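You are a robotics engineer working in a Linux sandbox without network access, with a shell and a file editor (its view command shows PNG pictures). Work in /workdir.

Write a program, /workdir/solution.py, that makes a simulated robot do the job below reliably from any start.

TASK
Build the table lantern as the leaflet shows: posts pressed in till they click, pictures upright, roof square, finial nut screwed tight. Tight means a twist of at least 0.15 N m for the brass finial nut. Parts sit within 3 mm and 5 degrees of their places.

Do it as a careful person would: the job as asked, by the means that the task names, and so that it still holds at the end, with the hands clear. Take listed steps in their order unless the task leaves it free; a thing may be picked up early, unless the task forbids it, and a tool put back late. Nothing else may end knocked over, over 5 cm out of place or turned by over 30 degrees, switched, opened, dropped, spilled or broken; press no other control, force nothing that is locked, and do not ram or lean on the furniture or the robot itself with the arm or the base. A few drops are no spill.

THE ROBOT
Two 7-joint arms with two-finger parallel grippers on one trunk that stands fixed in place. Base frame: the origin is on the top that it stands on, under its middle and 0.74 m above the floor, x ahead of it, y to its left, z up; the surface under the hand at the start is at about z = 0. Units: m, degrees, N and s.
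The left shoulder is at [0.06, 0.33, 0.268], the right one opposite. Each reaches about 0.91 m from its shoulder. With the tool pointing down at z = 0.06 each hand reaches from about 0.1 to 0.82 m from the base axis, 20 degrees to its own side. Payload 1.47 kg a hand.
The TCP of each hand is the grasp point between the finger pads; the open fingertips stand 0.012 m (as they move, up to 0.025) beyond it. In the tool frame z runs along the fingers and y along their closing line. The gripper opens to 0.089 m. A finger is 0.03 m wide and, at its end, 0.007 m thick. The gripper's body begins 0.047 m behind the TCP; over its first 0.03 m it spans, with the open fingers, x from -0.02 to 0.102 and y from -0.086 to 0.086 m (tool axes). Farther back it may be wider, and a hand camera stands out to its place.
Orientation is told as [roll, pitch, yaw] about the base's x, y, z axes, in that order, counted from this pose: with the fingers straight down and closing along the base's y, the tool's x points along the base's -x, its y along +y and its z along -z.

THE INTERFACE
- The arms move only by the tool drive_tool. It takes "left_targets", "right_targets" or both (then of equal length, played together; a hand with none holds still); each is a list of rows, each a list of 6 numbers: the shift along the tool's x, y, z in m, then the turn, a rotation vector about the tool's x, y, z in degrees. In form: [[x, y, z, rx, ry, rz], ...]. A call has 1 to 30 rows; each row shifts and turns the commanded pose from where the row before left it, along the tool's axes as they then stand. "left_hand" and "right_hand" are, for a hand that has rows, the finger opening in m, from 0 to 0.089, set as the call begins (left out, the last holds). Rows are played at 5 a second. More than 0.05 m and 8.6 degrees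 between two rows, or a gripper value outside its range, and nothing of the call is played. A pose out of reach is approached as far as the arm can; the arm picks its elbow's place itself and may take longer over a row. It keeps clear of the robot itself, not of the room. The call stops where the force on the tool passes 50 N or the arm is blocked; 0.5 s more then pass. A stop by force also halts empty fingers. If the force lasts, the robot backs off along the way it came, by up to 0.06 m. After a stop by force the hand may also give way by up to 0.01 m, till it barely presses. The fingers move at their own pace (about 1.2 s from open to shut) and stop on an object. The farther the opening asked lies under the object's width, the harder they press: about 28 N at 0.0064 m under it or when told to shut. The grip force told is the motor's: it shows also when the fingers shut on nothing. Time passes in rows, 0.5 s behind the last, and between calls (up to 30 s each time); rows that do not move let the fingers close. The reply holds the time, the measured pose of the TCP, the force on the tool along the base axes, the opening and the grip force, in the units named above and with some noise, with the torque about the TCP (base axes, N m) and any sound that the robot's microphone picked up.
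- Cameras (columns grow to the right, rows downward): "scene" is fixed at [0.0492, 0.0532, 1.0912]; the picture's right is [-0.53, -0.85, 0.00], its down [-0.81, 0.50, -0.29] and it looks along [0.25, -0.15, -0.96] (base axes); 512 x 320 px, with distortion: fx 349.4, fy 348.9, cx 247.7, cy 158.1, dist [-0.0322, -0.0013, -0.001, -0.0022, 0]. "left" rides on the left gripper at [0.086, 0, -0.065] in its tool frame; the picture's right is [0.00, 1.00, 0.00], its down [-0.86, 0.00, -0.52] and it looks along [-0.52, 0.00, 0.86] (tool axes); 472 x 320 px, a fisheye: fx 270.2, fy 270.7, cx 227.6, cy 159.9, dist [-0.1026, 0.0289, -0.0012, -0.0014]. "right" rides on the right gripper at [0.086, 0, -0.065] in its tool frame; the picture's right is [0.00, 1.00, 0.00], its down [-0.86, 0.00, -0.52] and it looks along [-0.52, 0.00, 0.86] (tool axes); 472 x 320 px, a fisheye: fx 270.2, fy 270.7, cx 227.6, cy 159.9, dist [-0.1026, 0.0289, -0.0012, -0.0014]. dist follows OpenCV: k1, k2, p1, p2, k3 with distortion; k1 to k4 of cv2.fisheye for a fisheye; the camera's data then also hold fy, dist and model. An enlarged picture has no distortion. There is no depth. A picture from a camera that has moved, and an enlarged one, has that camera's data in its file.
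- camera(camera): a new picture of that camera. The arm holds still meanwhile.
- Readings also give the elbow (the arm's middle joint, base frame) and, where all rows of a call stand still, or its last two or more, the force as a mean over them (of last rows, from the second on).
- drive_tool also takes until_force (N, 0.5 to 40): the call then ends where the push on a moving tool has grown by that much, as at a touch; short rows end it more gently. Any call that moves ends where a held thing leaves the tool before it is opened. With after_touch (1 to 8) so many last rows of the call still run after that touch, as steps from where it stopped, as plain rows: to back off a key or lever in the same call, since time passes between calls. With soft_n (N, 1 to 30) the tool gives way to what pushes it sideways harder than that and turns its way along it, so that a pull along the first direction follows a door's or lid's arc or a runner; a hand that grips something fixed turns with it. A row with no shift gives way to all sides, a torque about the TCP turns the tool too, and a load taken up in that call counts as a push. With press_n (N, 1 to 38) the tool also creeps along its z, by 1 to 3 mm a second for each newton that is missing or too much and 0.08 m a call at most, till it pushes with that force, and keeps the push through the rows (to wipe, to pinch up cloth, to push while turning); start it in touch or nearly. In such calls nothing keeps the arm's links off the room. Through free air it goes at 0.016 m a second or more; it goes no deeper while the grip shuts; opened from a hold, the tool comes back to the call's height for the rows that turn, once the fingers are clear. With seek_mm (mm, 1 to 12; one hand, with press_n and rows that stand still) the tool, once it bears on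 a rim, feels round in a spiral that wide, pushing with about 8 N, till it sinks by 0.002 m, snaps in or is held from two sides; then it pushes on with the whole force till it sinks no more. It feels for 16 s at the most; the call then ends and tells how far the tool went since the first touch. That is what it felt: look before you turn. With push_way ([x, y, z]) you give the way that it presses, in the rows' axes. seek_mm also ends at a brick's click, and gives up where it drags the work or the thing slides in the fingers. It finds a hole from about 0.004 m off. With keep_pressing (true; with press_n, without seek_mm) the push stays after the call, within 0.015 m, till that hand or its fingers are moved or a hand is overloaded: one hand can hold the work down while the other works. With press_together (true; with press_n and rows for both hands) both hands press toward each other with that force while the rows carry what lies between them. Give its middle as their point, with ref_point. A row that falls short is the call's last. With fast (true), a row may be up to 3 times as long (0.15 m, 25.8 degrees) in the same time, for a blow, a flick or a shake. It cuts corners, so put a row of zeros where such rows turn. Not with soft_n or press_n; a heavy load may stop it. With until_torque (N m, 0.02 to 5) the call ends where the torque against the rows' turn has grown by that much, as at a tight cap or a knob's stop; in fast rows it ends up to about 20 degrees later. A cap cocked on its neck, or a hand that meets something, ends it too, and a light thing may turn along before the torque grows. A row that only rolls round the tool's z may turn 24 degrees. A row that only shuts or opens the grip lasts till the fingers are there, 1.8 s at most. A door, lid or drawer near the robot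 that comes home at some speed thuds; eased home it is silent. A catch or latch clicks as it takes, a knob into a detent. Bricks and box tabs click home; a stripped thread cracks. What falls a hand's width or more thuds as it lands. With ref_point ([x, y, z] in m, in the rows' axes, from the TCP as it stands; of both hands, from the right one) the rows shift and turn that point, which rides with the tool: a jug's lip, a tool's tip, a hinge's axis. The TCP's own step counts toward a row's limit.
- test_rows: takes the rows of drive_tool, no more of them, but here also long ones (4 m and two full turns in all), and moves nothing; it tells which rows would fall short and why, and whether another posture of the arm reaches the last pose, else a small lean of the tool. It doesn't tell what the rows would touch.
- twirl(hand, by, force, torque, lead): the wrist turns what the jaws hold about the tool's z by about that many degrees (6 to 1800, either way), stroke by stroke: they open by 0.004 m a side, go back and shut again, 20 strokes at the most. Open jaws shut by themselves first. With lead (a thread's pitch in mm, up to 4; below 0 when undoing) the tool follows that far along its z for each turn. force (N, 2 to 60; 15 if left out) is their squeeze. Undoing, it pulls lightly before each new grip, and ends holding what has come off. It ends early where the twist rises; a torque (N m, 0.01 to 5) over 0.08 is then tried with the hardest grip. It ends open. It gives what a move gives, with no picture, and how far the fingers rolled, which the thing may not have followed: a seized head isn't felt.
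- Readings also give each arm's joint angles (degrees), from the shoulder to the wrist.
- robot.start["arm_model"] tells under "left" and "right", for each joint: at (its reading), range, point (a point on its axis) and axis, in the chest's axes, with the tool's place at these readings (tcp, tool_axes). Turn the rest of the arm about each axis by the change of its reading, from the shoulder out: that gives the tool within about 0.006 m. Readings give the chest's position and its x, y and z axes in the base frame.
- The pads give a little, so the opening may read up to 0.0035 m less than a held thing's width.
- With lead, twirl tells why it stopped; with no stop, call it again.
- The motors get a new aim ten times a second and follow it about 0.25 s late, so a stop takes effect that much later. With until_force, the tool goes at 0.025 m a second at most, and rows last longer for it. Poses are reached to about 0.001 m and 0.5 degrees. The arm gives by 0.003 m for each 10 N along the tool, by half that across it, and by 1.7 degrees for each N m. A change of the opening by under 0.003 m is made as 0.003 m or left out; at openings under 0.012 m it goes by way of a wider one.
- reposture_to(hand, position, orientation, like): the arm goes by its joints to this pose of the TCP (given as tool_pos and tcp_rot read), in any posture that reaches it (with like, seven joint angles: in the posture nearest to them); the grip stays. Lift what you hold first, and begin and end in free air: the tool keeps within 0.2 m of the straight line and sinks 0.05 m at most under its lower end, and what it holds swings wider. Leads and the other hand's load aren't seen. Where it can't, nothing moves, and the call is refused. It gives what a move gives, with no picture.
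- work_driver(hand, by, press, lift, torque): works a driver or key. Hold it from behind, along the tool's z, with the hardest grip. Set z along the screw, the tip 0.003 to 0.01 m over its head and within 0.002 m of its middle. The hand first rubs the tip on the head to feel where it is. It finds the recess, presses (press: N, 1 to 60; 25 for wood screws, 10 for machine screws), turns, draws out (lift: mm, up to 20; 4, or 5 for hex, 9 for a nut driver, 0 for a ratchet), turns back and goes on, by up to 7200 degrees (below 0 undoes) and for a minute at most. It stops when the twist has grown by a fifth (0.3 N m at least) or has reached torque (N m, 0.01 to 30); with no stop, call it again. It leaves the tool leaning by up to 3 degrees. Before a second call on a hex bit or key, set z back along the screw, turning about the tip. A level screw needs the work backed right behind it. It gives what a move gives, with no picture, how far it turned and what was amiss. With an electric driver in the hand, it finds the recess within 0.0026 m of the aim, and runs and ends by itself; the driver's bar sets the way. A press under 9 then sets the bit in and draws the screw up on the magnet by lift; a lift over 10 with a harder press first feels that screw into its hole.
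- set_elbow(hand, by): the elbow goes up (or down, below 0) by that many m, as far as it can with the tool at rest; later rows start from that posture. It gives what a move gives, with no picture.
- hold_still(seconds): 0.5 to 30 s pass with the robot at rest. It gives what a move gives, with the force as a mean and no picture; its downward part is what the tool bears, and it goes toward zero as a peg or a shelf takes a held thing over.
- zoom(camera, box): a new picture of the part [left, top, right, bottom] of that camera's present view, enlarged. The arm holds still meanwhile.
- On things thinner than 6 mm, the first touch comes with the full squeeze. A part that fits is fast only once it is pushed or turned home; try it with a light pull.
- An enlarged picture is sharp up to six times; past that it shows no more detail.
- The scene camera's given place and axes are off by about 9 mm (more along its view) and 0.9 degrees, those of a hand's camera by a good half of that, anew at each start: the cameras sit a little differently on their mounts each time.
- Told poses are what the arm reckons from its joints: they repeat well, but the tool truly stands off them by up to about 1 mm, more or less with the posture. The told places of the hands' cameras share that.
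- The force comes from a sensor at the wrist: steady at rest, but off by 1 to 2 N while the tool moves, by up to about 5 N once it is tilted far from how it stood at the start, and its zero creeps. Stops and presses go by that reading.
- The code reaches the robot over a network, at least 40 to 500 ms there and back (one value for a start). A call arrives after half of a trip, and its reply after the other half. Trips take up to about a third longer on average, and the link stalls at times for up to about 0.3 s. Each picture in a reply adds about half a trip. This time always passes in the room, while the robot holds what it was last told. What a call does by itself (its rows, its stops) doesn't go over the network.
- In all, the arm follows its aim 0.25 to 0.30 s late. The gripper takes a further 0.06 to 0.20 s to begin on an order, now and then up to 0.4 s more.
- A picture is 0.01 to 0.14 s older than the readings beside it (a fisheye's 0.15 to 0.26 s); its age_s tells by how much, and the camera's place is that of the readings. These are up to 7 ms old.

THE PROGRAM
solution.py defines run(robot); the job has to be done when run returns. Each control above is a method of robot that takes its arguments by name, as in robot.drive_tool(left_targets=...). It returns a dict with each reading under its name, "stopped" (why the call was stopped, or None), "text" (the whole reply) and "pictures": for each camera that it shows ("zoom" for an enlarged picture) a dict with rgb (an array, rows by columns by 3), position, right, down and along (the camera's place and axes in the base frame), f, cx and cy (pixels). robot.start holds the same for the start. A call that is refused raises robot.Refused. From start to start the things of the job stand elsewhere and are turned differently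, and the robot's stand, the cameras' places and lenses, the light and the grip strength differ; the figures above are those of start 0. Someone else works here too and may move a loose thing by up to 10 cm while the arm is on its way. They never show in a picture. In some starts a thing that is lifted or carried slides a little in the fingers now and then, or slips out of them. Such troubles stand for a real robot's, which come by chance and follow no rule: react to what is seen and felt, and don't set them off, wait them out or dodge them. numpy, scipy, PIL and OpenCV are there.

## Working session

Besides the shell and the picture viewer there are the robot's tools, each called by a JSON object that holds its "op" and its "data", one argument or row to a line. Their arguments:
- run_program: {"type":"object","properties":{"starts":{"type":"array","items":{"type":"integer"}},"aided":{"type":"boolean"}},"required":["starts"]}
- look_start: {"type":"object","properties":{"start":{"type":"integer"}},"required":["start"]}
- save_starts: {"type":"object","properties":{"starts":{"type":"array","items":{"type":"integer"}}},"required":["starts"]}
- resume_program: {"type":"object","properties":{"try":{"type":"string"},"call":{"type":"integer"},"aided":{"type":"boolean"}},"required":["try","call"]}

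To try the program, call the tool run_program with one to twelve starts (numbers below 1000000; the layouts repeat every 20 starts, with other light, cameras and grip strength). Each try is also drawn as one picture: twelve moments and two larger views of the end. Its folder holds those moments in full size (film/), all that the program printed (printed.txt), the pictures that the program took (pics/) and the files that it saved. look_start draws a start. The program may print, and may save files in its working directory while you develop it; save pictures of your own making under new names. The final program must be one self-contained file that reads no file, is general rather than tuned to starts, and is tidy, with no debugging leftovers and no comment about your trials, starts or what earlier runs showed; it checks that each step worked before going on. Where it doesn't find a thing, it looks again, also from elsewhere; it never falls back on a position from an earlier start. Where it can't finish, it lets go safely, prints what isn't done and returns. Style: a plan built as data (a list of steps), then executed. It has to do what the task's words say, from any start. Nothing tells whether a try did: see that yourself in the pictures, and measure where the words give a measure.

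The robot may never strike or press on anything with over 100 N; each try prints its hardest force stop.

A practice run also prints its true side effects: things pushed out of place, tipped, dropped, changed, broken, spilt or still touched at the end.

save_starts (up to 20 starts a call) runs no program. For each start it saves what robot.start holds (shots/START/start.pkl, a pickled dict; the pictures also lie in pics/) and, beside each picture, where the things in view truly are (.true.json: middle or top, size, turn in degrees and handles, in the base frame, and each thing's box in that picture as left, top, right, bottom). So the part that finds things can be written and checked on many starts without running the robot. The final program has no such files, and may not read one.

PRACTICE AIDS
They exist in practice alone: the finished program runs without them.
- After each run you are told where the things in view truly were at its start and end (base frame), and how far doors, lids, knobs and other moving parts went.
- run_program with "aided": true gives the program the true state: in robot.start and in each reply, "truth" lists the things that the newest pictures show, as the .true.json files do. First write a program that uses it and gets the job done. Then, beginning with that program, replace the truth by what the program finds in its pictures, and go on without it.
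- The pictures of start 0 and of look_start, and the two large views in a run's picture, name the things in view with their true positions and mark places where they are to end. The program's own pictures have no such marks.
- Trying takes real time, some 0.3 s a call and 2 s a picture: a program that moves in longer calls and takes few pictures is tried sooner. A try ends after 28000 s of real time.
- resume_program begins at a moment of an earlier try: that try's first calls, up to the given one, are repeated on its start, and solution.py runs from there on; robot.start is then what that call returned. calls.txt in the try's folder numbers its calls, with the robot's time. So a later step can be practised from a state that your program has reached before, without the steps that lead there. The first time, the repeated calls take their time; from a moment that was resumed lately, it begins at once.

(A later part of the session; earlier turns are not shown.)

```bash
cd /workdir && cat dev/src/d_hand.py
```

```text
# ---------------------------------------------------------------- a hand

STILL = [0.0] * 6
OPEN = 0.089


class Hand:
    """One arm with its gripper and its camera."""

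    def __init__(self, robot, name):
        self.robot, self.name = robot, name
        self.side = 1 if name == "left" else -1
        self.shoulder = np.array([0.06, 0.33 * self.side])
        self.mount, self.calibrated = np.zeros(6), False
        self.clicked = False            # whether a click was heard since the fingers last moved
        self.read(robot.start)
        self.aim, self.readings = self.pose, 1
        picture = robot.start["pictures"][name]
        axes = Rotation.from_matrix(np.column_stack([picture["right"], picture["down"], picture["along"]]))
        self.lens = View(picture, pose_of(picture["position"], axes.as_rotvec()), self.mount)
        self.camera = inverse(self.pose) @ self.lens.told
        self.load = None                # what it holds, as an Item in the tool's frame
        self.origin = None              # where that lay

    def read(self, reply):
        turn = Rotation.from_euler("xyz", reply[self.name + "_tcp_rot"], degrees=True).as_rotvec()
        self.pose = pose_of(reply[self.name + "_tool_pos"], turn) @ DOWN
        self.opening = reply[self.name + "_opening"]
        self.joints = np.array(reply[self.name + "_joint angles"]) * DEG
        self.force = np.array(reply[self.name + "_force"])
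        self.stopped = reply["stopped"] or ""
        self.clicked |= "snap" in reply["text"] or "click" in reply["text"]

    def held(self):
        return Item(self.load.shape, self.pose @ self.load.pose)

    def holds(self, width):
        return max(width - 3.5 * MM, 1.5 * MM) < self.opening < width + 2.5 * MM

    def gap(self, target):
        """How far the held part is above the target."""
        return self.held().pose[2, 3] - target[2, 3]

    def polar(self, tool):
        """A tool pose as radius, bearing and height from the shoulder, the wrist's twist, and the lean."""
        x, y = tool[:2, 3] - self.shoulder
        bearing, yaw = np.arctan2(y, x), yaw_of(tool @ DOWN)
        twist = self.side * (yaw - bearing) % (2 * np.pi)
        return np.array([np.hypot(x, y), bearing, tool[2, 3], twist, *turn_of(flat(yaw=-yaw) @ tool @ DOWN)])

    def from_polar(self, polar):
        radius, bearing, z, twist = polar[:4]
        x, y = self.shoulder + radius * np.array([np.cos(bearing), np.sin(bearing)])
        return flat(x, y, z, bearing + self.side * twist) @ pose_of(turn=polar[4:]) @ DOWN

    def arc(self, start, goal, step=0.04):
        """Poses from start to goal that swing round the shoulder and keep the wrist within its range."""
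        a, b = self.polar(start), self.polar(goal)
        if abs(wrap(a[3])) < 45 * DEG and np.allclose(start[:3, :3], self.aim[:3, :3]):
            a[3] = wrap(a[3]) + 2 * np.pi * (self.joints[6] > 0)
        d = b - a
        length = np.linalg.norm([d[0], d[1] * max(a[0], b[0]), d[2]])
        turning = np.hypot(d[1] + self.side * d[3], np.linalg.norm(d[4:]))
        count = int(np.ceil(max(length / step, turning / (7.5 * DEG), 1)))
        return [self.from_polar(a + d * k / count) for k in range(1, count + 1)]

    @staticmethod
    def straight(start, goal, step=0.02):
        shift, turn = goal[:3, 3] - start[:3, 3], turn_of(inverse(start) @ goal)
        count = int(np.ceil(max(np.linalg.norm(shift) / step, np.linalg.norm(turn) / (5 * DEG), 1)))
        return [shifted(start, shift * k / count) @ pose_of(turn=turn * k / count) for k in range(1, count + 1)]

    def rows_along(self, path):
        steps = [inverse(a) @ b for a, b in zip([self.aim] + path, path)]
        return [[*map(float, step[:3, 3]), *map(float, turn_of(step) / DEG)] for step in steps]

    def follow(self, path, opening=None, **options):
        """Drives the tool through the poses. Tells whether it got to the last one.

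        The rows count from the commanded pose, which is not told: `aim` keeps track of it.
        """
        if opening is not None:
            options[self.name + "_hand"] = float(np.clip(opening, 0, OPEN))
        for first in range(0, len(path), 30):
            start, part = self.aim, path[first:first + 30]
            self.read(self.robot.drive_tool(**{self.name + "_targets": self.rows_along(part)}, **options))
            if "as much as was asked" in self.stopped:
                way = part[-1][:3, 3] - start[:3, 3]
                self.aim = shifted(start, way * (way @ (self.pose - start)[:3, 3]) / (way @ way))
                return False
            miss = inverse(part[-1]) @ self.pose
            if self.stopped or np.linalg.norm(miss[:3, 3]) > 6 * MM or np.linalg.norm(turn_of(miss)) > 2 * DEG:
                self.aim, self.readings = self.pose, 1
                return False
            self.aim, self.readings = part[-1], self.readings + 1
            if np.linalg.norm(self.force) < 3:
                share = 1 / min(self.readings, 6)
                self.aim = self.aim @ pose_of(miss[:3, 3] * share * 1.3, turn_of(miss) * share)
        return True

    def move(self, goal, step=0.02, rest=0, **options):
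        return self.follow(self.straight(self.aim, goal, step) + [goal] * rest, **options)

    def sink(self, depth, force, step=0.004):
        """Goes straight down until the push grows by `force`, by `depth` at the most."""
        return self.move(raised(self.aim, -depth), step, until_force=force)

    def hang(self, tool):
        """How far the gripper and what it holds reach below the TCP, at a tool pose."""
        points = [gripper_corners(0.012), gripper_corners(self.opening)]
        points += [carry(self.load.pose, self.load.shape.points)] if self.load else []
        return -(np.vstack(points) @ tool[2, :3]).min()

    def strain(self, tool):
        """How far a tool pose lies outside the arm's easy reach."""
        wrist = tool[:3, 3] - 0.247 * tool[:3, 2]
        span = np.hypot(np.hypot(*(wrist[:2] - self.shoulder)) - 0.076, wrist[2] - 0.268)
        return max(0, span - 0.61, 0.14 - span, 0.21 - np.hypot(*(wrist[:2] - self.shoulder * [1, -1])))

    def route(self, goal, floor):
        """Poses that lead to the goal: up, across with everything above the height `floor`, and down."""
        if apart(self.aim, goal) < 3 * MM and np.linalg.norm(turn_of(inverse(self.aim) @ goal)) < 2 * DEG:
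            return self.straight(self.aim, goal, 0.03)
        height = floor + max(self.hang(pose) for pose in [self.aim, *self.arc(self.aim, goal)])
        up, over = (raised(pose, max(0, height - pose[2, 3])) for pose in (self.aim, goal))
        rise = self.straight(self.aim, up, 0.03) if up[2, 3] > self.aim[2, 3] + 2 * MM else []
        return rise + self.arc(up, over) + self.straight(over, goal, 0.03)

    def reaches(self, path):
        """Whether the arm can follow the path."""
        path = path[::-1][::max(1, len(path) // 8)][::-1]
        return "fall short" not in self.robot.test_rows(**{self.name + "_targets": self.rows_along(path)})["text"]

    def grip(self, opening):
        self.follow([self.aim] * 2, opening)
        self.clicked = False

    def rest(self, seconds=0.5):
        self.read(self.robot.hold_still(seconds=seconds))

    def twirl(self, degrees, torque):
        """Screws on what lies between the fingers. Tells whether the twist rose to the torque."""
        self.read(self.robot.twirl(hand=self.name, by=degrees, force=15, torque=torque, lead=1.0))
        self.aim, self.readings = self.pose, 1
        return "rose to the torque" in self.stopped

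    def drift(self):
        """How far the elbow has drifted to a side, where the arm soon meets its limits."""
        return max(abs(self.joints[2]), 0.8 * abs(self.joints[0] + self.side * self.polar(self.pose)[1]))

    def unwind(self):
        """Brings the elbow back over the arm, with the tool where it is."""
        _, bearing, _, twist = self.polar(self.pose)[:4] / DEG
        turn = Rotation.from_matrix((self.pose @ DOWN)[:3, :3]).as_euler("xyz", degrees=True)
        posture = [float(-self.side * bearing), -29, 0, 127, 0, 82, float(twist - 180)]
        with contextlib.suppress(self.robot.Refused):
            self.read(self.robot.reposture_to(hand=self.name, position=self.pose[:3, 3].tolist(),
                                              orientation=turn.tolist(), like=posture))
            self.aim, self.readings = self.pose, 1

    def eyeing(self, point, distance, twist, pitch=0.0, off_axis=10 * DEG):
        """A tool pose from which the camera sees the point, `off_axis` away from the fingers."""
        bearing = np.arctan2(*(point[:2] - self.shoulder)[::-1])
        tool = flat(yaw=bearing + self.side * twist) @ pose_of(turn=(0, pitch, 0)) @ DOWN
        sight = carry(tool @ self.camera, distance * np.array([0, -np.sin(off_axis), np.cos(off_axis)]))
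        return shifted(tool, point - sight)

    def view_from(self, tool):
        """The camera's model for a tool pose, good for projecting only."""
        self.lens.told = tool @ self.camera
        self.lens.set_mount(self.mount)
        return self.lens

    def look(self, points=None, margin=0.01):
        """A picture, enlarged to the given points if there are any."""
        if points is None:
            picture = self.robot.camera(camera=self.name)["pictures"][self.name]
        else:
            lens = self.view_from(self.pose)
            pixels = np.clip(lens.project(points), 0, lens.size)
            half = max(30, np.ptp(pixels, axis=0).max() / 2 + margin / lens.pixel_size(points.mean(axis=0)))
            half = np.minimum(half, lens.size / 2)
            middle = np.clip((pixels.min(axis=0) + pixels.max(axis=0)) / 2, half, lens.size - half)
            box = [int(v) for v in (*(middle - half), *(middle + half))]
            picture = self.robot.zoom(camera=self.name, box=box)["pictures"]["zoom"]
        return View(picture, self.pose @ self.camera, self.mount, [Item(finger_shape(self.opening), self.pose)])
```

```bash
cd /workdir && sed -n 1,290p dev/src/e_job.py
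```

```text
# ---------------------------------------------------------------- the job

# width: between the fingers; grip: height of the TCP on the part; gap: opening for the approach;
# period: the turn after which the part is the same; aside: how far it is held aside to see the lantern;
# tilts: about how it may come to rest after a fall, in degrees
Kind = namedtuple("Kind", "name shape width grip gap period aside tilts")
KINDS = {kind.name: kind for kind in [
    Kind("socket", SOCKET, 0.046, 0.0405, 0.070, 15 * DEG, 0, (0, 25, 90, 180)),
    Kind("candle", CANDLE, 0.037, 0.060, 0.060, 15 * DEG, 0, (0, 20, 90)),
    Kind("post", POST, 0.018, 0.134, 0.040, QUARTER, 0, (0, 90, 78)),
    Kind("panel", PANEL, 0.0036, 0.127, 0.024, np.pi, 0, (0, 12, 24)),
    Kind("frame", FRAME, 0.006, 0.047, 0.030, QUARTER, 0.05, (0, 12, 24)),
    Kind("roof", ROOF, 0.030, 0.054, 0.055, QUARTER, 0.08, (0, 12, 24, 38)),
    Kind("nut", NUT, 0.026, 0.028, 0.050, 15 * DEG, 0, (0, 90, 124)),
]}

# seat: the part's place on the base; entry: how far above it the part first meets the lantern;
# loose: how far above it the part may lie before it is fastened
Step = namedtuple("Step", "name kind seat entry loose fasten")

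Grasp = namedtuple("Grasp", "cost item hand lean tool")

# Where the hands look for things: x, y and the wrist's twist in degrees. The last is for looking again.
STATIONS = {"left": [(0.33, 0.0, 50), (0.27, 0.22, 100), (0.36, -0.05, 215), (0.40, 0.18, 175)],
            "right": [(0.34, -0.18, 50), (0.30, -0.42, 95), (0.38, -0.25, 200), (0.48, -0.50, 150)]}
# Views of the base for calibrating a camera: twist in degrees, distance, pitch in degrees.
CLOSE_VIEWS = [(230, 0.29, 0), (170, 0.29, 20), (110, 0.30, 0), (50, 0.40, 0)]
# How far the tool may lean toward its camera's side on a part, in degrees, and what that costs.
LEANS = {0: 0, 15: 0.0065, -15: 0.007, 25: 0.011}
LEANS_LYING = {-70: 0, -60: 0.003, 70: 0.005, 45: 0.012}
# Where a part that meets a rim is tried next.
TAPS = np.vstack([(0, 0), ring(1.0 * MM, 0, 5)[[0, 2, 4, 1, 3], :2], ring(2.2 * MM, 0, 9)[:, :2]])
ATTEMPTS = 7


def lies(pose):
    return lean_of(pose) > 55 * DEG


def grasp_on(kind, yaw, lean):
    """The tool's pose on a part; the fingertips reach no lower on it for leaning."""
    height = kind.grip + 0.015 * abs(np.sin(lean)) - fingertip(kind.width) * (1 - np.cos(lean))
    return flat(z=height, yaw=yaw) @ pose_of(turn=(0, -lean, 0)) @ DOWN


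class Job:
    """The two hands, and what is known of the table and of the lantern."""

    def __init__(self, robot):
        self.robot = robot
        self.hands = [Hand(robot, "right"), Hand(robot, "left")]
        self.lots, self.missing = dict(LOTS), set(LOTS)
        self.base = flat()              # pose of the lantern's base
        self.built = []                 # Items on the base, in its frame
        self.surveys, self.surveyed = 0, False
        self.stray = None               # where the step's part was last known, if it has gone astray
        self.tried = []                 # tool poses already chosen in this step
        self.needed = 0.55              # the share of a thing's edges that has to show where it is expected

    def lantern(self, levels=(-1, 1)):
        items = [Item(BASE, flat()), *self.built]
        newest = [item for item in items if item.shape is items[-1].shape]
        return Item(Group(items, levels, items[:1] if len(items) < 4 else newest), self.base)

    def loose(self, but=None):
        return [item for name, lot in self.lots.items() if name not in self.missing for item in lot if item is not but]

    def seat_under(self, step, pose):
        """The step's seat, turned to match, if a part at that pose already lies on it."""
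        offset = inverse(self.base @ step.seat) @ pose
        twist = 0 if step.kind.shape in ROUND else wrap(yaw_of(offset), step.kind.period)
        if apart(offset, flat()) < 4 * MM and abs(offset[2, 3]) < step.loose + 5 * MM:
            if max(lean_of(offset), abs(twist)) < 4 * DEG:
                return step.seat @ flat(yaw=yaw_of(offset) - twist)
        return None

    def obstacles(self, places, reach, but=None):
        """Points of the things that stand within reach of any of the places, seen from above."""
        points = np.vstack([carry(pose, shape.skin) for shape, pose in [self.lantern(), *self.loose(but)]])
        near = np.any([np.hypot(*(points[:, :2] - place[:2, 3]).T) < reach for place in places], axis=0)
        return np.vstack([points[near], (0, 0, -1)])

    # ------------------------------------------------------------ getting about

    def floor(self, hand, goal):
        """A height that clears everything on the way to the goal."""
        reach = 0.03 + max(0.05, hand.load.shape.radius if hand.load else 0)
        tallest = self.obstacles([hand.aim, *hand.arc(hand.aim, goal)], reach)[:, 2].max()
        return max(tallest, 0.183, self.lantern().shape.top) + 0.03

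    def route(self, hand, goal):
        return hand.route(goal, self.floor(hand, goal))

    def free(self, hand):
        """Gets an arm going that is stuck: a step toward its easy reach, and the elbow back over the arm."""
        polar = hand.polar(hand.aim)
        polar[:3] += np.clip(0.33 - polar[0], -0.04, 0.04), 0, 0.04
        high = hand.aim[2, 3] - hand.hang(hand.aim) > self.obstacles([hand.aim], 0.25)[:, 2].max() + 0.05
        if high:
            hand.unwind()
        hand.move(hand.from_polar(polar), until_force=6)

    def park(self, hand):
        twist = np.clip(hand.polar(hand.aim)[3], 60 * DEG, 200 * DEG)
        goal = hand.from_polar([0.33, hand.side * 50 * DEG, 0.38, twist, 0, 0, 0])
        for _ in range(3):
            if apart(hand.pose, goal) > 0.03 and not hand.follow(self.route(hand, goal)):
                if hand.pose[2, 3] - hand.hang(hand.pose) > self.floor(hand, goal) - 0.02:
                    hand.follow(hand.arc(hand.aim, goal))
                if apart(hand.pose, goal) > 0.03:
                    self.free(hand)
        if apart(hand.pose, goal) < 0.03 and hand.drift() > 35 * DEG:
            hand.unwind()

    def make_way(self, hand):
        for other in self.hands:
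            if other is not hand:
                self.park(other)

    def travel(self, hand, goal, opening=None):
        self.make_way(hand)
        if not hand.follow(self.route(hand, goal) + [goal] * 2, opening):
            raise Trouble(f"the {hand.name} hand did not get where it was sent")

    # ------------------------------------------------------------ finding things

    def eye(self, hand, point, distance, twist, pitch=0):
        """Takes the camera to where it sees the point, with an easier twist of the wrist if need be."""
        self.make_way(hand)
        for ease in (0, 0.25, 0.5, 1):
            goal = hand.eyeing(point, distance, (twist + ease * (120 - twist)) * DEG, pitch * DEG)
            if hand.reaches(self.route(hand, goal)):
                break
        hand.follow(self.route(hand, goal) + [goal] * 2, OPEN)

    def overview(self, hand):
        """Wide pictures of the hand's side of the table, from other places each time."""
        views = []
        aside = 0.04 * min(self.surveys, 1) * np.array([np.cos(2 * self.surveys), np.sin(2 * self.surveys), 0])
        for x, y, twist in STATIONS[hand.name][:4 if self.surveys else 3]:
            self.eye(hand, [x, y, 0] + aside, 0.5, twist, 20)
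            views.append(hand.look())
        return views

    def calibrate(self, hand, wide):
        """Finds how the hand's camera sits, from views of the base from several sides."""
        views, top = [], self.base @ flat(z=BASE.top)
        for twist, distance, pitch in CLOSE_VIEWS:
            self.eye(hand, top[:3, 3], distance, twist, pitch)
            views.append(hand.look(carry(self.base, BASE.points), 0.02))
        spans = {X: 0.02, Y: 0.02, Z: 0.012, YAW: 5 * DEG}
        fits = [fit([view], Item(BASE, self.base), spans, (), top) for view in views + wide]
        good = [(view, found.pose) for view, found in zip(views + wide, fits) if found.score > 0.5 and found.count > 100]
        if sum(view in views for view, _ in good) < 3:
            raise Lost("the base is not where it was")
        mount, base, borne = calibrate(*zip(*good))
        if borne < 0.75:
            raise Lost("the views of the base do not agree")
        hand.mount, hand.calibrated, self.base = mount, True, base
        for view in wide:
            view.set_mount(mount)

    def survey(self, step):
        """Finds the lantern and all that still lies on the table."""
        wide = {hand: self.overview(hand) for hand in self.hands if not hand.load}
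        self.surveys += 1
        views = sum(wide.values(), [])
        survey = Survey(views)
        merit, (lantern,) = survey.find([self.lantern()], [])
        if merit < 0.9:
            raise Lost("the lantern's base was not found")
        self.base = lantern.pose
        for hand in reversed(wide):
            if not hand.calibrated:
                self.calibrate(hand, wide[hand])
                survey = Survey(views)
        if self.stray is not None:
            self.lots[step.kind.name] = []
        taken = [self.lantern()]
        for name, lot in self.lots.items():
            merit, items = survey.find(lot, taken) if lot else (0, lot)
            if merit > 1.0:
                self.lots[name] = items
                self.missing.discard(name)
            elif lot and name == step.kind.name and self.surveys > 1:
                self.lots[name], self.stray = [], lot[0].pose
            taken += [] if name in self.missing else self.lots[name]
        if self.stray is not None:
            self.search(step, views)
        self.surveyed = True

    def search(self, step, wide):
        """Finds a part that has fallen, by close looks at its seat and at the places where its colour shows."""
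        kind, seat = step.kind, self.base @ step.seat
        known = [Item(shape, self.base @ pose) for shape, pose in [Item(BASE, flat()), *self.built]] + self.loose()
        masked = [item for item in known if item.shape.top > 0.05 or item.shape.colour == kind.shape.colour]
        places = [seat] * int(apart(self.stray, seat) < 0.08) + Survey(wide, masked).strays(kind, self.stray)[:3]
        reach, fits = 0.03 + max(kind.shape.radius, kind.shape.top / 2), [Fit(seat, 0, 0)]
        for place in (flat(*place[:3, 3]) for place in places):
            hand, views = min(self.hands, key=lambda hand: abs(hand.polar(place)[0] - 0.38)), []
            for twist in np.array([50, 130, 210]) + 20 * (self.surveys % 3):
                self.eye(hand, carry(place, (0, 0, 0.02)), 0.38, twist)
                views.append(hand.look(carry(place, drum((reach, 0), (reach / 2, kind.shape.top))), 0))
            fits.append(locate(views, kind, place, known))
            if 0.45 < fits[-1].score < 0.7:
                middle = carry(fits[-1].pose, (0, 0, kind.shape.top / 2))
                fits.append(locate(views, kind, flat(*middle[:2], place[2, 3]), known))
            if fits[-1].score > 0.7 and fits[-1].count > 60:
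                break
        best = max(fits, key=lambda found: found.score * (found.count > 60))
        if best.score < 0.45:
            raise Lost(f"the {kind.name} was not found")
        self.lots[kind.name], self.stray = [Item(kind.shape, best.pose)], best.pose
        self.missing.discard(kind.name)

    # ------------------------------------------------------------ taking a part

    def awkwardness(self, hand, tool, opening, obstacles):
        """The cost of a tool pose: nearness to things, turn of the wrist, and having been tried."""
        twist = hand.polar(tool)[3]
        if not 25 * DEG < twist < 335 * DEG:
            return np.inf
        room = room_for(tool, opening, obstacles)
        repeats = sum(apart(tool, old) < 0.02 and abs(yaw_of(inverse(old) @ tool)) < 40 * DEG for old in self.tried)
        return ((abs(twist - hand.polar(hand.aim)[3]) + abs(twist - 150 * DEG)) * MM + 0.006 * repeats
                + max(0, 0.012 - room) * (1 if room else 3) + hand.strain(tool))

    def grasps(self, step, item):
        """The ways to take the item for the step."""
        kind, seat = step.kind, self.base @ step.seat
        obstacles = self.obstacles([item.pose], 0.3, item)
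        height = max(0.213, self.lantern().shape.top + 0.03) + kind.grip
        leans = LEANS_LYING if lies(item.pose) else LEANS if self.seat_under(step, item.pose) is None else {0: 0}
        ground = max(0, carry(item.pose, kind.shape.points)[:, 2].min()) if lies(item.pose) else 0
        corners = gripper_corners(kind.width)
        for lean, yaw in itertools.product(leans, np.arange(0, 359 * DEG, kind.period)):
            grasp = grasp_on(kind, yaw, lean * DEG)
            tool = item.pose @ grasp
            if lies(item.pose):
                tool = raised(tool, max(0, ground + 2.5 * MM - carry(tool, corners[:4])[:, 2].min()))
            if (carry(tool, corners)[:, 2].min() < 0 or carry(seat @ grasp, corners)[:, 2].min() < BASE.top
                    or lean_of(tool @ DOWN) > 65 * DEG or lies(item.pose) and abs(tool[2, 1]) > 0.2):
                continue
            stops = [raised(tool, height - tool[2, 3]), flat(*seat[:2, 3], height) @ DOWN, raised(seat, kind.grip) @ DOWN]
            for hand in self.hands:
                cost = (self.awkwardness(hand, tool, kind.gap, obstacles) + max(map(hand.strain, stops))
                        + 0.05 * max(np.hypot(*(stop[:2, 3] - hand.shoulder)) for stop in stops)
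                        + 0.01 * apart(hand.pose, seat) + leans[lean] * (2 if kind.shape is NUT else 1))
                if np.isfinite(cost):
                    yield Grasp(cost, item, hand, lean, tool)

    @staticmethod
    def approach(kind, tool, extra=0.0):
        """The tool pose drawn back till the fingers are clear of the part."""
        return tool @ flat(z=kind.grip - kind.shape.top - 0.035 - extra)

    def choose(self, step):
        """The best way to take a part for the step that the arm can reach."""
        items = self.lots.get(step.kind.name) if self.stray is not None else self.loose()
        items = [item for item in items if item.shape is step.kind.shape]
        if not items:
            raise Lost(f"the {step.kind.name} was not found")
        tests = Counter()
        for grasp in sorted((grasp for item in items for grasp in self.grasps(step, item)), key=lambda grasp: grasp.cost):
            hand, above = grasp.hand, self.approach(step.kind, grasp.tool, 0.04)
            tests[hand, grasp.lean] += 1
            if tests[hand, grasp.lean] > 3:
                continue
            self.make_way(hand)
            if hand.drift() > 55 * DEG:
                self.park(hand)
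            if hand.opening > step.kind.gap + 4 * MM:
                hand.grip(step.kind.gap)
            if hand.reaches(self.route(hand, above) + hand.straight(above, grasp.tool, 0.04)):
                self.tried.append(grasp.tool)
                return grasp
        raise Lost(f"no {step.kind.name} is within reach")

    def measure(self, hand, kind, item, above):
        """Fits a part from close above. A panel shows only its edge from there, so it is also seen from aside."""
        spans, views = {X: 0.012, Y: 0.012}, []
        if kind.shape not in ROUND or lies(item.pose):
            spans[YAW] = 6 * DEG
        if kind.shape is PANEL:
            spans[ROLL] = 3 * DEG
            sides = [above @ pose_of((0, y, 0)) for y in (-0.045, 0.045)]
            self.travel(hand, min(sides, key=lambda side: abs(hand.polar(side)[0] - 0.35)), kind.gap)
            views.append(hand.look(carry(item.pose, kind.shape.points), 0.015))
            hand.move(above, rest=2)
        else:
```

```bash
cd /workdir && sed -n 291,560p dev/src/e_job.py
```

```text
            self.travel(hand, above, kind.gap)
        views.append(hand.look(carry(item.pose, kind.shape.points), 0.015))
        frame = upright(item.pose @ flat(z=min(kind.shape.top, kind.grip + 0.02)))
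        found = fit(views, item, spans, [self.lantern(), *self.loose(item)], frame)
        if found.score < self.needed:
            raise Lost(f"the {kind.name} is not where it was")
        return found.pose

    def seize(self, hand, kind, item, tool):
        """Closes the hand on a part, at a tool pose that is corrected by a close look."""
        grasp = inverse(item.pose) @ tool
        place = self.measure(hand, kind, item, self.approach(kind, tool, 0.04))
        hand.move(self.approach(kind, place @ grasp))
        if not hand.move(place @ grasp, until_force=6):
            raise Lost(f"the fingers met something on the way to the {kind.name}")
        hand.grip(0)
        if not hand.holds(kind.width):
            hand.grip(kind.gap)
            raise Lost(f"the fingers did not close on the {kind.name}")
        x, _, z = carry(inverse(hand.pose) @ place, grasp[:3, 3])
        hand.load, hand.origin = Item(kind.shape, pose_of((x, 0, z)) @ inverse(grasp)), place

    def take(self, step):
        _, item, hand, _, tool = self.choose(step)
        self.seize(hand, step.kind, item, tool)
        self.lots = {name: [other for other in lot if other is not item] for name, lot in self.lots.items()}
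        self.stray = None
        return hand

    # ------------------------------------------------------------ putting it in

    def lookout(self, hand, step, seat):
        """An upright tool pose near the seat, from which the camera sees both the load and the lantern."""
        tool = self.base @ seat @ inverse(hand.load.pose)
        lookout = raised(upright(tool @ DOWN), step.entry + 0.035) @ flat(x=step.kind.aside) @ DOWN
        if lean_of(tool @ DOWN) > 5 * DEG:
            return raised(lookout, max(0, self.floor(hand, lookout) + hand.hang(lookout) - lookout[2, 3]))
        return lookout

    def choose_seat(self, hand, step):
        """Of the part's equal turns on its seat, the one that suits the hand best."""
        obstacles = self.obstacles([self.base @ step.seat], 0.3)

        def tool_at(seat):
            return self.base @ seat @ inverse(hand.load.pose)

        def cost(seat):
            cramp = 0.11 + step.kind.shape.radius - hand.polar(self.lookout(hand, step, seat))[0]
            return self.awkwardness(hand, raised(tool_at(seat), -0.016), step.kind.gap, obstacles) + 0.3 * max(0, cramp)

        def reached(seat):
            lookout = self.lookout(hand, step, seat)
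            return hand.reaches(self.route(hand, lookout) + hand.arc(lookout, tool_at(seat)))

        seats = sorted((step.seat @ flat(yaw=yaw) for yaw in np.arange(0, 359 * DEG, step.kind.period)), key=cost)
        self.make_way(hand)
        seat = next((seat for seat in seats[:12] if cost(seat) < cost(seats[0]) + 0.02 and reached(seat)), seats[0])
        self.tried.append(tool_at(seat))
        return seat

    def check_load(self, hand, kind):
        """Measures how the part sits in the fingers, with more play if it is not about where it was taken."""
        if not hand.holds(kind.width):
            raise Trouble(f"the {kind.name} slipped out of the fingers")
        view = hand.look(carry(hand.held().pose, kind.shape.points), 0.012)
        slender = kind.shape in (POST, PANEL)
        view.in_front = [] if slender else view.in_front
        grasp = inverse(hand.load.pose)
        yaw = yaw_of(grasp @ DOWN)
        body = Item(Group([Item(kind.shape, flat(yaw=-yaw))]), hand.held().pose @ flat(z=-0.008, yaw=yaw))
        spans = {X: 0.4 * MM if slender or kind.shape is NUT else 2 * MM, Y: 1.5 * MM, Z: 0.015}
        spans.update({PITCH: 2 * DEG} if slender else {YAW: 3 * DEG} if kind.shape in (FRAME, ROOF) else {})
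        for more in ({}, {X: 5 * MM, PITCH: 8 * DEG}):
            found = fit([view], body, {**spans, **more}, (), body.pose @ flat(z=kind.grip))
            if found.score > 0.55:
                seen = inverse(hand.pose) @ found.pose @ flat(yaw=-yaw)
                seen[1, 3] = (seen[1, 3] + hand.load.pose[1, 3]) / 2
                if slender and lean_of(grasp @ seen) < 2 * DEG:
                    seen[:3, :3] = hand.load.pose[:3, :3]
                hand.load = Item(kind.shape, seen)
                return

    def check_lantern(self, hand, level):
        """Measures where the lantern stands, by its edges at about the given height."""
        lantern = self.lantern((min(level, 0.185) - 0.02, level + 0.02))
        view = hand.look(carry(self.base, block(0.068, 0.068, min(level, 0.185), level)), 0.005)
        found = fit([view], lantern, {X: 6 * MM, Y: 6 * MM, YAW: 2 * DEG}, [*self.loose(), hand.held()], raised(self.base, level))
        if found.score < self.needed:
            raise Lost("the lantern is not where it was")
        self.base = found.pose

    def put(self, hand, step):
        """Brings the held part to its seat. Returns the seat, turned as the part lies on it."""
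        hand.move(raised(hand.aim, 0.03), 0.008)
        seat = self.choose_seat(hand, step)
        self.travel(hand, self.lookout(hand, step, seat))
        self.check_load(hand, step.kind)
        self.check_lantern(hand, step.seat[2, 3] + step.entry)
        over = raised(self.base @ seat @ inverse(hand.load.pose), step.entry + 0.03)
        if lean_of(over @ DOWN) > 5 * DEG:
            self.travel(hand, over)
        elif step.kind.aside:
            hand.move(over)
        if not self.insert(hand, self.base @ seat, step.entry, step.loose):
            raise Trouble(f"the {step.name} does not go in")
        return seat

    @staticmethod
    def insert(hand, target, entry, loose):
        """Lowers the held part on its target, feeling round for the way in where it meets a rim."""
        goal = target @ inverse(hand.load.pose)
        hand.move(raised(goal, entry + 6 * MM), 0.01)
        for tap, shift in enumerate(TAPS):
            if tap:
                hand.follow([raised(hand.aim, 3 * MM), shifted(goal, (*shift, hand.aim[2, 3] - goal[2, 3] + 3 * MM))])
            for force in (4, 9):
                met_nothing = hand.sink(hand.gap(target) + 0.02, force, 0.005 if entry > 0.05 else 0.004)
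                if met_nothing or hand.opening < 1.5 * MM:
                    return False
                if hand.gap(target) < loose:
                    return hand.gap(target) > -8 * MM
                if tap and hand.gap(target) > entry - 1 * MM:
                    break
        return False

    @staticmethod
    def release(hand, kind):
        """Opens the hand and lifts it off the part, which it returns."""
        item = hand.held()
        hand.grip(kind.gap)
        hand.load = None
        hand.move(raised(hand.aim, kind.shape.top - kind.grip + 0.08), 0.025, rest=2)
        return item

    def stays(self, hand, item):
        """Whether a part that was let go shows on its seat, from where the hand is or else from aside."""
        shape, pose = item
        spans = {X: 4 * MM, Y: 4 * MM, **({} if shape in ROUND else {YAW: 5 * DEG})}
        for twist in (None, 70, 160):
            if twist:
                self.eye(hand, carry(pose, (0, 0, shape.top)), 0.25, twist)
            view = hand.look(carry(pose, shape.points), 0.01)
            if fit([view], item, spans, [self.lantern()], raised(pose, shape.top)).score > 0.42:
                return True
        return False

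    # ------------------------------------------------------------ steps and their troubles

    def attempt(self, step):
        """One go at a step. Tells whether it is done."""
        if not self.surveyed:
            self.survey(step)
        hand, seat = next((hand for hand in self.hands if hand.load), None), None
        if hand is None:
            hand = self.take(step)
            seat = self.seat_under(step, hand.origin)
        if seat is None:
            seat = self.put(hand, step)
        fastened = step.fasten(hand, self.base @ seat)
        item = self.release(hand, step.kind)
        if not fastened:
            self.lots[step.kind.name] = [item]
        elif step.fasten is settle and not self.stays(hand, Item(item.shape, self.base @ seat)):
            self.stray = item.pose
            raise Lost(f"the {step.name} does not show on its seat")
        else:
            self.built.append(Item(item.shape, seat))
        return fastened

    def carry_out(self, step):
        self.tried, last = [], Trouble(f"the {step.name} could not be fastened")
        for attempt in range(ATTEMPTS):
            self.needed = 0.42 if attempt else 0.55
            try:
                if self.attempt(step):
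                    return
            except Trouble as trouble:
                print(f"{step.name}: {trouble}")
                self.recover(step, trouble)
                last = trouble
        raise last

    def recover(self, step, trouble):
        self.surveyed &= not isinstance(trouble, Lost)
        for hand in self.hands:
            if hand.load:
                hand.rest(1.5)
            if hand.load and not hand.holds(step.kind.width):
                self.stray, self.surveyed, hand.load = hand.held().pose, False, None
            if not hand.load or hand.drift() > 55 * DEG:
                self.park(hand)

    def finish(self):
        """Puts back whatever is still held, and takes the hands away."""
        for hand in self.hands:
            if hand.load:
                self.make_way(hand)
                hand.follow(self.route(hand, raised(hand.origin @ inverse(hand.load.pose), 0.05)))
                self.insert(hand, hand.origin, 0.035, 0.004)
                hand.grip(hand.opening + 0.02)
                hand.load = None
        for hand in self.hands:
            self.park(hand)


def settle(hand, seat):
    """Presses a part that lies loose down on its seat."""
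    hand.sink(0.02, 9, 0.002)
    if hand.gap(seat) > 4 * MM:
        raise Trouble("the part does not settle")
    return True


def click(hand, seat):
    """Presses a post in, harder each time, till it is heard to click."""
    for force in (19, 25, 33):
        if not hand.clicked:
            hand.sink(0.04, force, 0.002)
    if not hand.clicked:
        raise Trouble("the post does not click")
    return True


def screw(hand, seat):
    """Turns the nut down its thread, which takes an upright hand. Tells whether it got tight."""
    if lean_of(hand.pose @ DOWN) > 4 * DEG:
        return False
    if hand.gap(seat) > 7.5 * MM:
        hand.sink(0.012, 4, 0.002)
    return any(hand.twirl(1800, 0.25) and hand.gap(seat) < 3 * MM for _ in range(4))


PLAN = [
    Step("socket", KINDS["socket"], flat(z=0.014), 0.016, 0.004, settle),
    Step("candle", KINDS["candle"], flat(z=0.018), 0.030, 0.004, settle),
    *[Step(f"post {k + 1}", KINDS["post"], flat(0.05 * i, 0.05 * j, 0.016), 0.014, 0.005, click)
      for k, (i, j) in enumerate(CORNERS)],
    *[Step(f"panel {k + 1}", KINDS["panel"], flat(yaw=k * QUARTER) @ flat(0, 0.05, 0.030), 0.153, 0.004, settle)
      for k in range(4)],
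    Step("top frame", KINDS["frame"], flat(z=0.170), 0.013, 0.004, settle),
    Step("roof", KINDS["roof"], flat(z=0.186), 0.056, 0.004, settle),
    Step("finial nut", KINDS["nut"], flat(z=0.230), 0.012, 0.009, screw),
]


def run(robot):
    job, steps = Job(robot), list(PLAN)
    try:
        for hand in job.hands[::-1]:
            job.park(hand)
        while steps:
            job.carry_out(steps[0])
            steps.pop(0)
        print("The lantern is built.")
    except (Trouble, robot.Refused) as trouble:
        print(f"Stopped, as {trouble}. Not done: {', '.join(step.name for step in steps)}.")
    job.finish()
```

```bash
cd /workdir && cat dev/src/c_find.py && cat dev/src/z_dev.py && cat dev/m9.py
```

```text
# ---------------------------------------------------------------- finding things on the table

CELL = 4 * MM
GRID = np.stack(np.meshgrid(np.arange(-0.04, 0.84, CELL), np.arange(-0.8, 0.6, CELL), indexing="ij"), axis=2)
COLOURS = ("red", "brown", "brass", "white", "black")


def ramp(value, low, high):
    return np.clip((value - low) / (high - low), 0, 1)


def colour_maps(view, masked):
    """How much each pixel has of each colour, judged against the table's; the last map tells if it counts."""
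    logs = np.log(view.rgb.astype(np.float32) + 6)
    shades = np.dstack([logs[..., 0] - logs[..., 1], logs[..., 1] - logs[..., 2], logs.mean(axis=2)])
    table = spots(np.arange(0.1, 0.55, 0.02), np.arange(-0.66, 0.45, 0.02), [0])
    shades -= np.median(sample(shades, view.project(table[view.shows(table)])[None])[0], axis=0)
    warm, yellow, light = shades.transpose(2, 0, 1)
    glare = ramp(view.rgb[..., 1].astype(np.float32), 225, 245) * ramp(view.rgb[..., 0].astype(np.float32), 245, 252)
    counts = np.ones_like(light)
    for shape, pose in [*view.in_front, *masked]:
        for solid in shape.solids:
            pixels = view.project(carry(pose, skin_of(solid, 0.02)))
            cv2.fillConvexPoly(counts, cv2.convexHull(pixels.astype(np.int32)), 0)
    maps = [ramp(warm - 0.5 * yellow, 0.06, 0.16),
            ramp(-light, 0.4, 0.8) * ramp(warm, 0.06, 0.16),
            np.maximum(ramp(yellow, 0.25, 0.55) * ramp(yellow - warm, 0.15, 0.45), glare),
            ramp(-yellow, 0.04, 0.1) * ramp(-warm, 0.02, 0.06) * ramp(light, -0.6, -0.3),
            ramp(-light, 0.4, 0.8) * ramp(warm, 0.25, 0.15) * ramp(yellow, 0.4, 0.2), 1]
    return np.array([cv2.GaussianBlur(counts * colour, (0, 0), 0.8) for colour in maps], np.float32)


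class Survey:
    """Wide pictures of the table, laid over one another level by level, but for the `masked` items."""

    def __init__(self, views, masked=()):
        self.views, self.maps, self.layers = views, [colour_maps(view, masked) for view in views], {}

    def layer(self, z):
        """The share of the pictures that show each colour at each cell, at about the given height."""
        level = round(z / 0.008)
        if level not in self.layers:
            points = np.dstack([GRID, np.full(GRID.shape[:2], level * 0.008)])
            total = 0
            for view, maps in zip(self.views, self.maps):
                pixels = view.project(points).astype(np.float32)
                total = total + np.array([cv2.remap(image, pixels, None, cv2.INTER_LINEAR) for image in maps])
            self.layers[level] = dict(zip(COLOURS, total[:-1] / np.maximum(total[-1], 1.3)))
        return self.layers[level]

    def colour_score(self, shape, pose):
        """How well the colours at that pose agree with the shape's."""
        score = 0
        for colour, points, weight in shape.probes:
            for point in carry(pose, points):
                cell = np.clip((point[:2] - GRID[0, 0]) / CELL, 0, np.array(GRID.shape[:2]) - 1).round().astype(int)
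                score += self.layer(point[2])[colour][tuple(cell)] * weight / len(points)
        return score

    def candidates(self, shape, yaws, taken):
        """Poses at which the shape's colours show, the best first, clear of the `taken` items."""
        rows, columns = GRID.shape[:2]
        best, turn = np.zeros((2, rows, columns), np.float32)
        for yaw in yaws:
            score = np.zeros_like(best)
            for colour, points, weight in shape.probes:
                for x, y, z in carry(flat(yaw=yaw), points):
                    i, j = round(x / CELL), round(y / CELL)
                    part = self.layer(z)[colour][max(i, 0):rows + min(i, 0), max(j, 0):columns + min(j, 0)]
                    score[max(-i, 0):rows - max(i, 0), max(-j, 0):columns - max(j, 0)] += part * (weight / len(points))
            turn[score > best] = yaw
            best = np.maximum(best, score)
        for other, pose in taken:
            cells = (carry(pose, other.points)[:, 1::-1] - GRID[0, 0, ::-1]) / CELL
            border = cv2.convexHull(cells.round().astype(np.int32))
            cv2.polylines(cv2.fillConvexPoly(best, border, 0), [border], True, 0, round(0.024 / CELL))
        while best.max() > 0:
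            cell = np.unravel_index(best.argmax(), best.shape)
            yield flat(*GRID[cell], 0, turn[cell])
            best[np.linalg.norm(GRID - GRID[cell], axis=2) < 0.03] = 0

    def find(self, lot, taken):
        """Where the items of a lot show best, after a merit that is about 1.5 for a clear find."""
        group = Group([Item(shape, inverse(lot[0].pose) @ pose) for shape, pose in lot])
        spans, yaws = {X: 8 * MM, Y: 8 * MM}, [0.0]
        if lot[0].shape not in ROUND:
            spans[YAW] = 0.014 / group.radius
            yaws = np.arange(0, 2 * np.pi, 1.5 * CELL / group.radius)
        best = 0, lot
        for pose in [*itertools.islice(self.candidates(group, yaws, taken), 3), lot[0].pose]:
            fits = [fit(self.views, Item(group, pose), spans, taken)]
            items = [Item(shape, fits[0].pose @ offset) for shape, offset in group.items]
            for item in items[1:]:
                play = {Y: 2 * MM, ROLL: 2.5 * DEG} if item.shape is PANEL else {X: 2 * MM, Y: 2 * MM}
                fits.append(fit(self.views, item, play, taken + [other for other in items if other is not item]))
            merits = [self.colour_score(item.shape, found.pose) + found.score for item, found in zip(items, fits)]
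            if min(merits[1:] or merits) > best[0]:
                best = min(merits[1:] or merits), [Item(item.shape, found.pose) for item, found in zip(items, fits)]
        return best

    def strays(self, kind, near):
        """Where the colours tell of a part that has fallen near a place, the likeliest first."""
        shape, found = kind.shape, []
        for tilt in {0, 90} & set(kind.tilts):
            group = Group([Item(shape, resting(shape, pose_of(turn=(0, tilt * DEG, 0))))])
            yaws = [0.0] if shape in ROUND and not tilt else np.arange(0, 2 * np.pi, 2 * CELL / group.radius)
            for pose in itertools.islice(self.candidates(group, yaws, []), 4):
                found.append((self.colour_score(group, pose) / (1 + (apart(pose, near) / 0.3) ** 2), pose))
        places = []
        for _, pose in sorted(found, key=lambda entry: -entry[0]):
            places += [pose] * all(apart(pose, place) > 0.03 for place in places)
        return places


def resting(shape, turn):
    """The pose of a turned shape that rests on the table, with its middle over the origin."""
    pose = turn @ flat(z=-shape.top / 2)
    return raised(pose, -carry(pose, shape.points)[:, 2].min())


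def locate(views, kind, place, others):
    """Fits a part that rests at about the given place, tilted any way."""
    shape, fits = kind.shape, []
    slack, size = 0.004 + 0.1 * shape.radius, max(shape.radius, shape.top / 2)
    others = [other for other in others if apart(other.pose, place) < other.shape.radius + 0.15]
    wide = {X: 0.012 + 0.15 * shape.top, Y: 0.012 + 0.15 * shape.top, Z: 0.016}
    narrow = {X: 3 * MM, Y: 3 * MM, Z: 3 * MM, ROLL: slack / size, PITCH: slack / size}
    narrow.update({} if shape in ROUND else {YAW: 0.6 * slack / shape.radius})
    for tilt in np.array(kind.tilts) * DEG:
        ways = np.arange(0, 2 * np.pi, slack / size / max(np.sin(tilt), 1e-3))
        spins = [0] if shape in ROUND or tilt == QUARTER else np.arange(0, kind.period, slack / shape.radius)
        guesses = []
        for way, spin in itertools.product(ways, spins):
            pose = raised(place @ resting(shape, flat(yaw=way) @ pose_of(turn=(0, tilt, 0)) @ flat(yaw=spin)), 0.013)
            guesses.append(grid_search(views, Item(shape, pose), wide, others, place, finest=slack / 2))
        for pose, _, _ in sorted(guesses, key=lambda guess: -guess[1])[:4]:
            fits.append(fit(views, Item(shape, pose), narrow, others, pose @ flat(z=shape.top / 2)))
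        best = max(fits, key=lambda found: (found.score - 0.35) * found.count)
        if best.score > 0.8 and shape not in ROUND:
            break
    return best




# ================================================================ DEV ONLY
import pickle as _pk, os as _os, time as _time
_fit, _n = fit, [0]
def overlay(view, item, others=(), col=(0, 255, 0), im=None):
    if im is None: im = cv2.resize((255 * (view.rgb / 255.) ** 0.7).astype('uint8'), None, fx=1.5, fy=1.5, interpolation=cv2.INTER_CUBIC)
    e = view.visible_edges(item, others)
    for u in view.project(carry(item.pose, e[:, :3])):
        cv2.circle(im, tuple(int(round((c * 1.5 + .25) * 16)) for c in u), 18, col, -1, cv2.LINE_AA, 4)
    return im
def shape_name(s):
    if isinstance(s, Group): return '+'.join(dict.fromkeys(shape_name(i.shape)[:4] for i in s.items))
    return next((k for k, v in globals().items() if v is s), '?')
def show(p): return f"[{p[0,3]*1e3:.1f} {p[1,3]*1e3:.1f} {p[2,3]*1e3:.1f} | {np.round(turn_of(flat(yaw=-yaw_of(p))@p)[:2]/DEG,1)} yaw {yaw_of(p)/DEG:.1f}]"
SAVE_FITS = True
def fit(views, item, spans, others=(), frame=None):
    r = _fit(views, item, spans, others, frame); pivot = (0, 0, 0) if frame is None else (inverse(item.pose) @ frame)[:3, 3]
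    if SAVE_FITS and getattr(views[0], 'tag', None) is not None:
        tag = views[0].tag; _n[0] += 1
        d = inverse(item.pose) @ r.pose; piv = np.array(pivot, float)
        print(f"    fit {tag} {shape_name(item.shape)} {show(r.pose)} d={np.round((carry(d,piv)-piv)*1e3,1)} {np.round(turn_of(d)/DEG,1)} score {r.score:.2f} n {r.count}")
        _os.makedirs('fits', exist_ok=True)
        name = f'fits/{tag}.jpg'
        if _os.path.exists(name): name = f'fits/{tag}_{_n[0]}.jpg'
        cv2.imwrite(name, overlay(views[0], Item(item.shape, r.pose), others)[..., ::-1])
    return r
_look = Hand.look
def _look2(self, *a, **k):
    v = _look(self, *a, **k); v.tag = self.robot.n; return v
Hand.look = _look2
class Spy:
    def __init__(s, robot):
        s._r = robot; s.start = robot.start; s.Refused = robot.Refused; s.n = 0; s.truth = {}
        s.f = open('log.pkl', 'wb'); _pk.dump(('start', {}, robot.start), s.f)
    def __getattr__(s, name):
        def call(**k):
            try: r = getattr(s._r, name)(**k)
            except s.Refused as e:
                _pk.dump((name, k, ('refused', str(e))), s.f); s.f.flush(); print('   REFUSED', name, e); raise
            s.n += 1; _pk.dump((name, k, r), s.f); s.f.flush()
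            if 'truth' in r: s.last_truth = r['truth']
            if name == 'test_rows' and 'every row' not in r['text']: print(f'  #{s.n} test:', r['text'][:260])
            if name not in ('zoom', 'camera', 'test_rows'):
                h = k.get('hand') or ('left' if 'left_targets' in k else 'right' if 'right_targets' in k else getattr(s, 'h', 'left')); s.h = h
                opts = ' '.join(f'{a}={round(b,4) if isinstance(b,float) else b}' for a, b in k.items() if not a.endswith('targets') and a != 'hand')
                extra = ' / '.join(l for l in r['text'].split('\n') if not l.startswith(('left_', 'right_', 'chest', 'clock', 'left joints', 'right joints', 'head pan')))
                extra = extra.replace("the force on the tool changed by as much as was asked", "FORCE").replace("; the commanded pose now lies on the row's line, as far along as the tool got", "")
                print(f"  #{s.n} {r['clock']:.0f}s {name[:5]} {h[0]}{len(k.get(h+'_targets',[]))} {opts} p={np.round(np.array(r[h+'_tool_pos'])*1e3,1).tolist()} r={r[h+'_tcp_rot']} F={r[h+'_force']} T={r[h+'_torque']} o={r[h+'_opening']*1e3:.1f} g={r[h+'_gripper_force']} J={[round(j) for j in r[h+'_joint angles']]} {extra}".replace(', ', ','))
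            return r
        return call
def _dump(items): return [(shape_name(s), p) for s, p in items]
def _undump(items): return [Item(globals()[s], p) for s, p in items]
def save_job(job, name, **more):
    _os.makedirs('states', exist_ok=True)
    _pk.dump(dict(n=job.robot.n, base=job.base, lots={k: _dump(v) for k, v in job.lots.items()}, missing=job.missing, surveys=job.surveys, surveyed=job.surveyed, built=_dump(job.built), more=more, stray=job.stray,
                  hands=[dict(mount=h.mount, cal=h.calibrated, aim=h.aim, trust=h.readings, camera=h.camera, origin=h.origin, load=h.load and _dump([h.load])) for h in job.hands]), open(f'states/{name}.pkl', 'wb'))
    print(f'=== state {name} at call {job.robot.n}')
def load_job(robot, run_dir, name):
    st = _pk.load(open(f'/workdir/runs/{run_dir}/states/{name}.pkl', 'rb')); now = robot.start
    first = glob.glob(f'/workdir/runs/*_start{run_dir.split("start")[1]}/log.pkl')
    robot.start = next(r for r in (_pk.load(open(f, 'rb'))[2] for f in sorted(first)) if r['clock'] == 0)
    job = Job(robot); job.base, job.lots, job.built = st['base'], {k: _undump(v) for k, v in st['lots'].items()}, _undump(st['built']); robot.n = st['n']
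    job.stray = st.get('stray')
    job.missing, job.surveys, job.surveyed = st['missing'], st['surveys'], st['surveyed']
    for h, d in zip(job.hands, st['hands']):
        h.read(now); h.mount, h.calibrated, h.aim, h.readings, h.camera, h.origin, h.load = d['mount'], d['cal'], d['aim'], d['trust'], d['camera'], d['origin'], d['load'] and _undump(d['load'])[0]
    return job
import glob
def _wrap(cls, name, before=None, after=None, static=False):
    old = getattr(cls, name)
    def new(*a, **k):
        if before: before(*a, **k)
        r = old(*a, **k)
        if after: after(r, *a, **k)
        return r
    setattr(cls, name, staticmethod(new) if static else new)
_target = [None]
def _step(job, step):
    save_job(job, f's{[s.name for s in PLAN].index(step.name)}'); print('STEP', step.name)
_wrap(Job, 'carry_out', _step)
_wrap(Job, 'recover', lambda job, step, t: save_job(job, f'r{job.robot.n}'))
_wrap(Job, 'insert', lambda h, t, *a: _target.__setitem__(0, t), static=True)
_wrap(Hand, 'sink', None, lambda r, h, *a: h.load and _target[0] is not None and print('    touch', show(inverse(_target[0]) @ h.held().pose)))
_wrap(Job, 'calibrate', None, lambda r, job, h, w: print('CAL', h.name, np.round(h.mount[:3] * 1e3, 2), np.round(h.mount[3:] / DEG, 2), show(job.base)))
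_wrap(Job, 'choose', None, lambda r, job, step: print('    chose', r.hand.name, show(r.tool @ DOWN), 'lean', r.lean, 'polar', np.round(r.hand.polar(r.tool)[[0, 3]] / [1, DEG], 2), 'room', round(1e3 * room_for(r.tool, step.kind.gap, job.obstacles([r.tool], .15, r.item)), 1), 'cost', round(r.cost * 1e3, 1)))
def _quiet(*a):
    global SAVE_FITS; SAVE_FITS = False
def _found(r, S, lot, taken):
    global SAVE_FITS; SAVE_FITS = True
    print('    find', shape_name(lot[-1].shape), len(lot), f'{r[0]:.2f}', show(r[1][0].pose), f'moved {apart(r[1][0].pose, lot[0].pose)*1e3:.0f}')
_wrap(Survey, 'find', _quiet, _found)
_wrap(Survey, 'strays', None, lambda r, *a: print('    strays', [show(p) for p in r[:3]]))
_locate = locate
def locate(views, kind, place, others):
    global SAVE_FITS; SAVE_FITS = False; t = _time.process_time(); r = _locate(views, kind, place, others); SAVE_FITS = True
    print(f'    locate {views[0].tag} {show(r.pose)} tilt {lean_of(r.pose)/DEG:.0f} score {r.score:.2f} n {r.count} cpu {_time.process_time()-t:.0f}')
    _os.makedirs('fits', exist_ok=True)
    for v in views: cv2.imwrite(f'fits/{v.tag}.jpg', overlay(v, Item(kind.shape, r.pose), others)[..., ::-1])
    return r
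_old_load = [None]
_wrap(Job, 'check_load', lambda job, h, k: _old_load.__setitem__(0, h.load.pose), lambda r, job, h, k: print('    in hand moved', np.round((h.load.pose - _old_load[0])[:3, 3] * 1e3, 1), np.round(turn_of(h.load.pose @ inverse(_old_load[0])) / DEG, 1)))
_run = run
def run(robot):
    t = _time.process_time()
    import contextlib
    with open('dev.txt', 'w', buffering=1) as f, contextlib.redirect_stdout(f):
        try: _run(Spy(robot))
        finally:
            print('cpu', round(_time.process_time() - t))
    for l in open('dev.txt'):
        if not l.startswith((' ', 'CAL', 'STEP', '===')): print(l[:200].rstrip())

import random as _random
DROPS = {'socket': 35, 'candle': 25, 'post 1': 15, 'post 3': 15}
PLAN[:] = PLAN[:5]
_travel, _cur, _rnd = Job.travel, [None], []
_co = Job.carry_out
def _co2(self, step): _cur[0] = step; return _co(self, step)
Job.carry_out = _co2
def _travel2(self, hand, goal, opening=None):
    name = _cur[0].name
    if hand.load and name in DROPS:
        if not _rnd: _rnd.append(_random.Random(int(self.base[0, 3] * 1e5)))
        tilt = DROPS.pop(name); self.make_way(hand); path = self.route(hand, goal)
        free = lambda p: self.obstacles([p], 0.07 + hand.load.shape.radius)[:, 2].max() < 0.035
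        ks = [k for k in range(len(path) // 3, len(path)) if free(path[k])] or [len(path) // 3]
        hand.follow(path[:_rnd[0].choice(ks) + 1]); keep = hand.aim
        hand.move(hand.aim @ pose_of(turn=(0, tilt * DEG * _rnd[0].choice([-1, 1]), 0)))
        print('DROP', name, show(hand.held().pose)); hand.grip(_cur[0].kind.gap); hand.rest(1.0); hand.grip(0); hand.move(keep)
        raise Trouble('dropped on purpose')
    return _travel(self, hand, goal, opening)
Job.travel = _travel2
```

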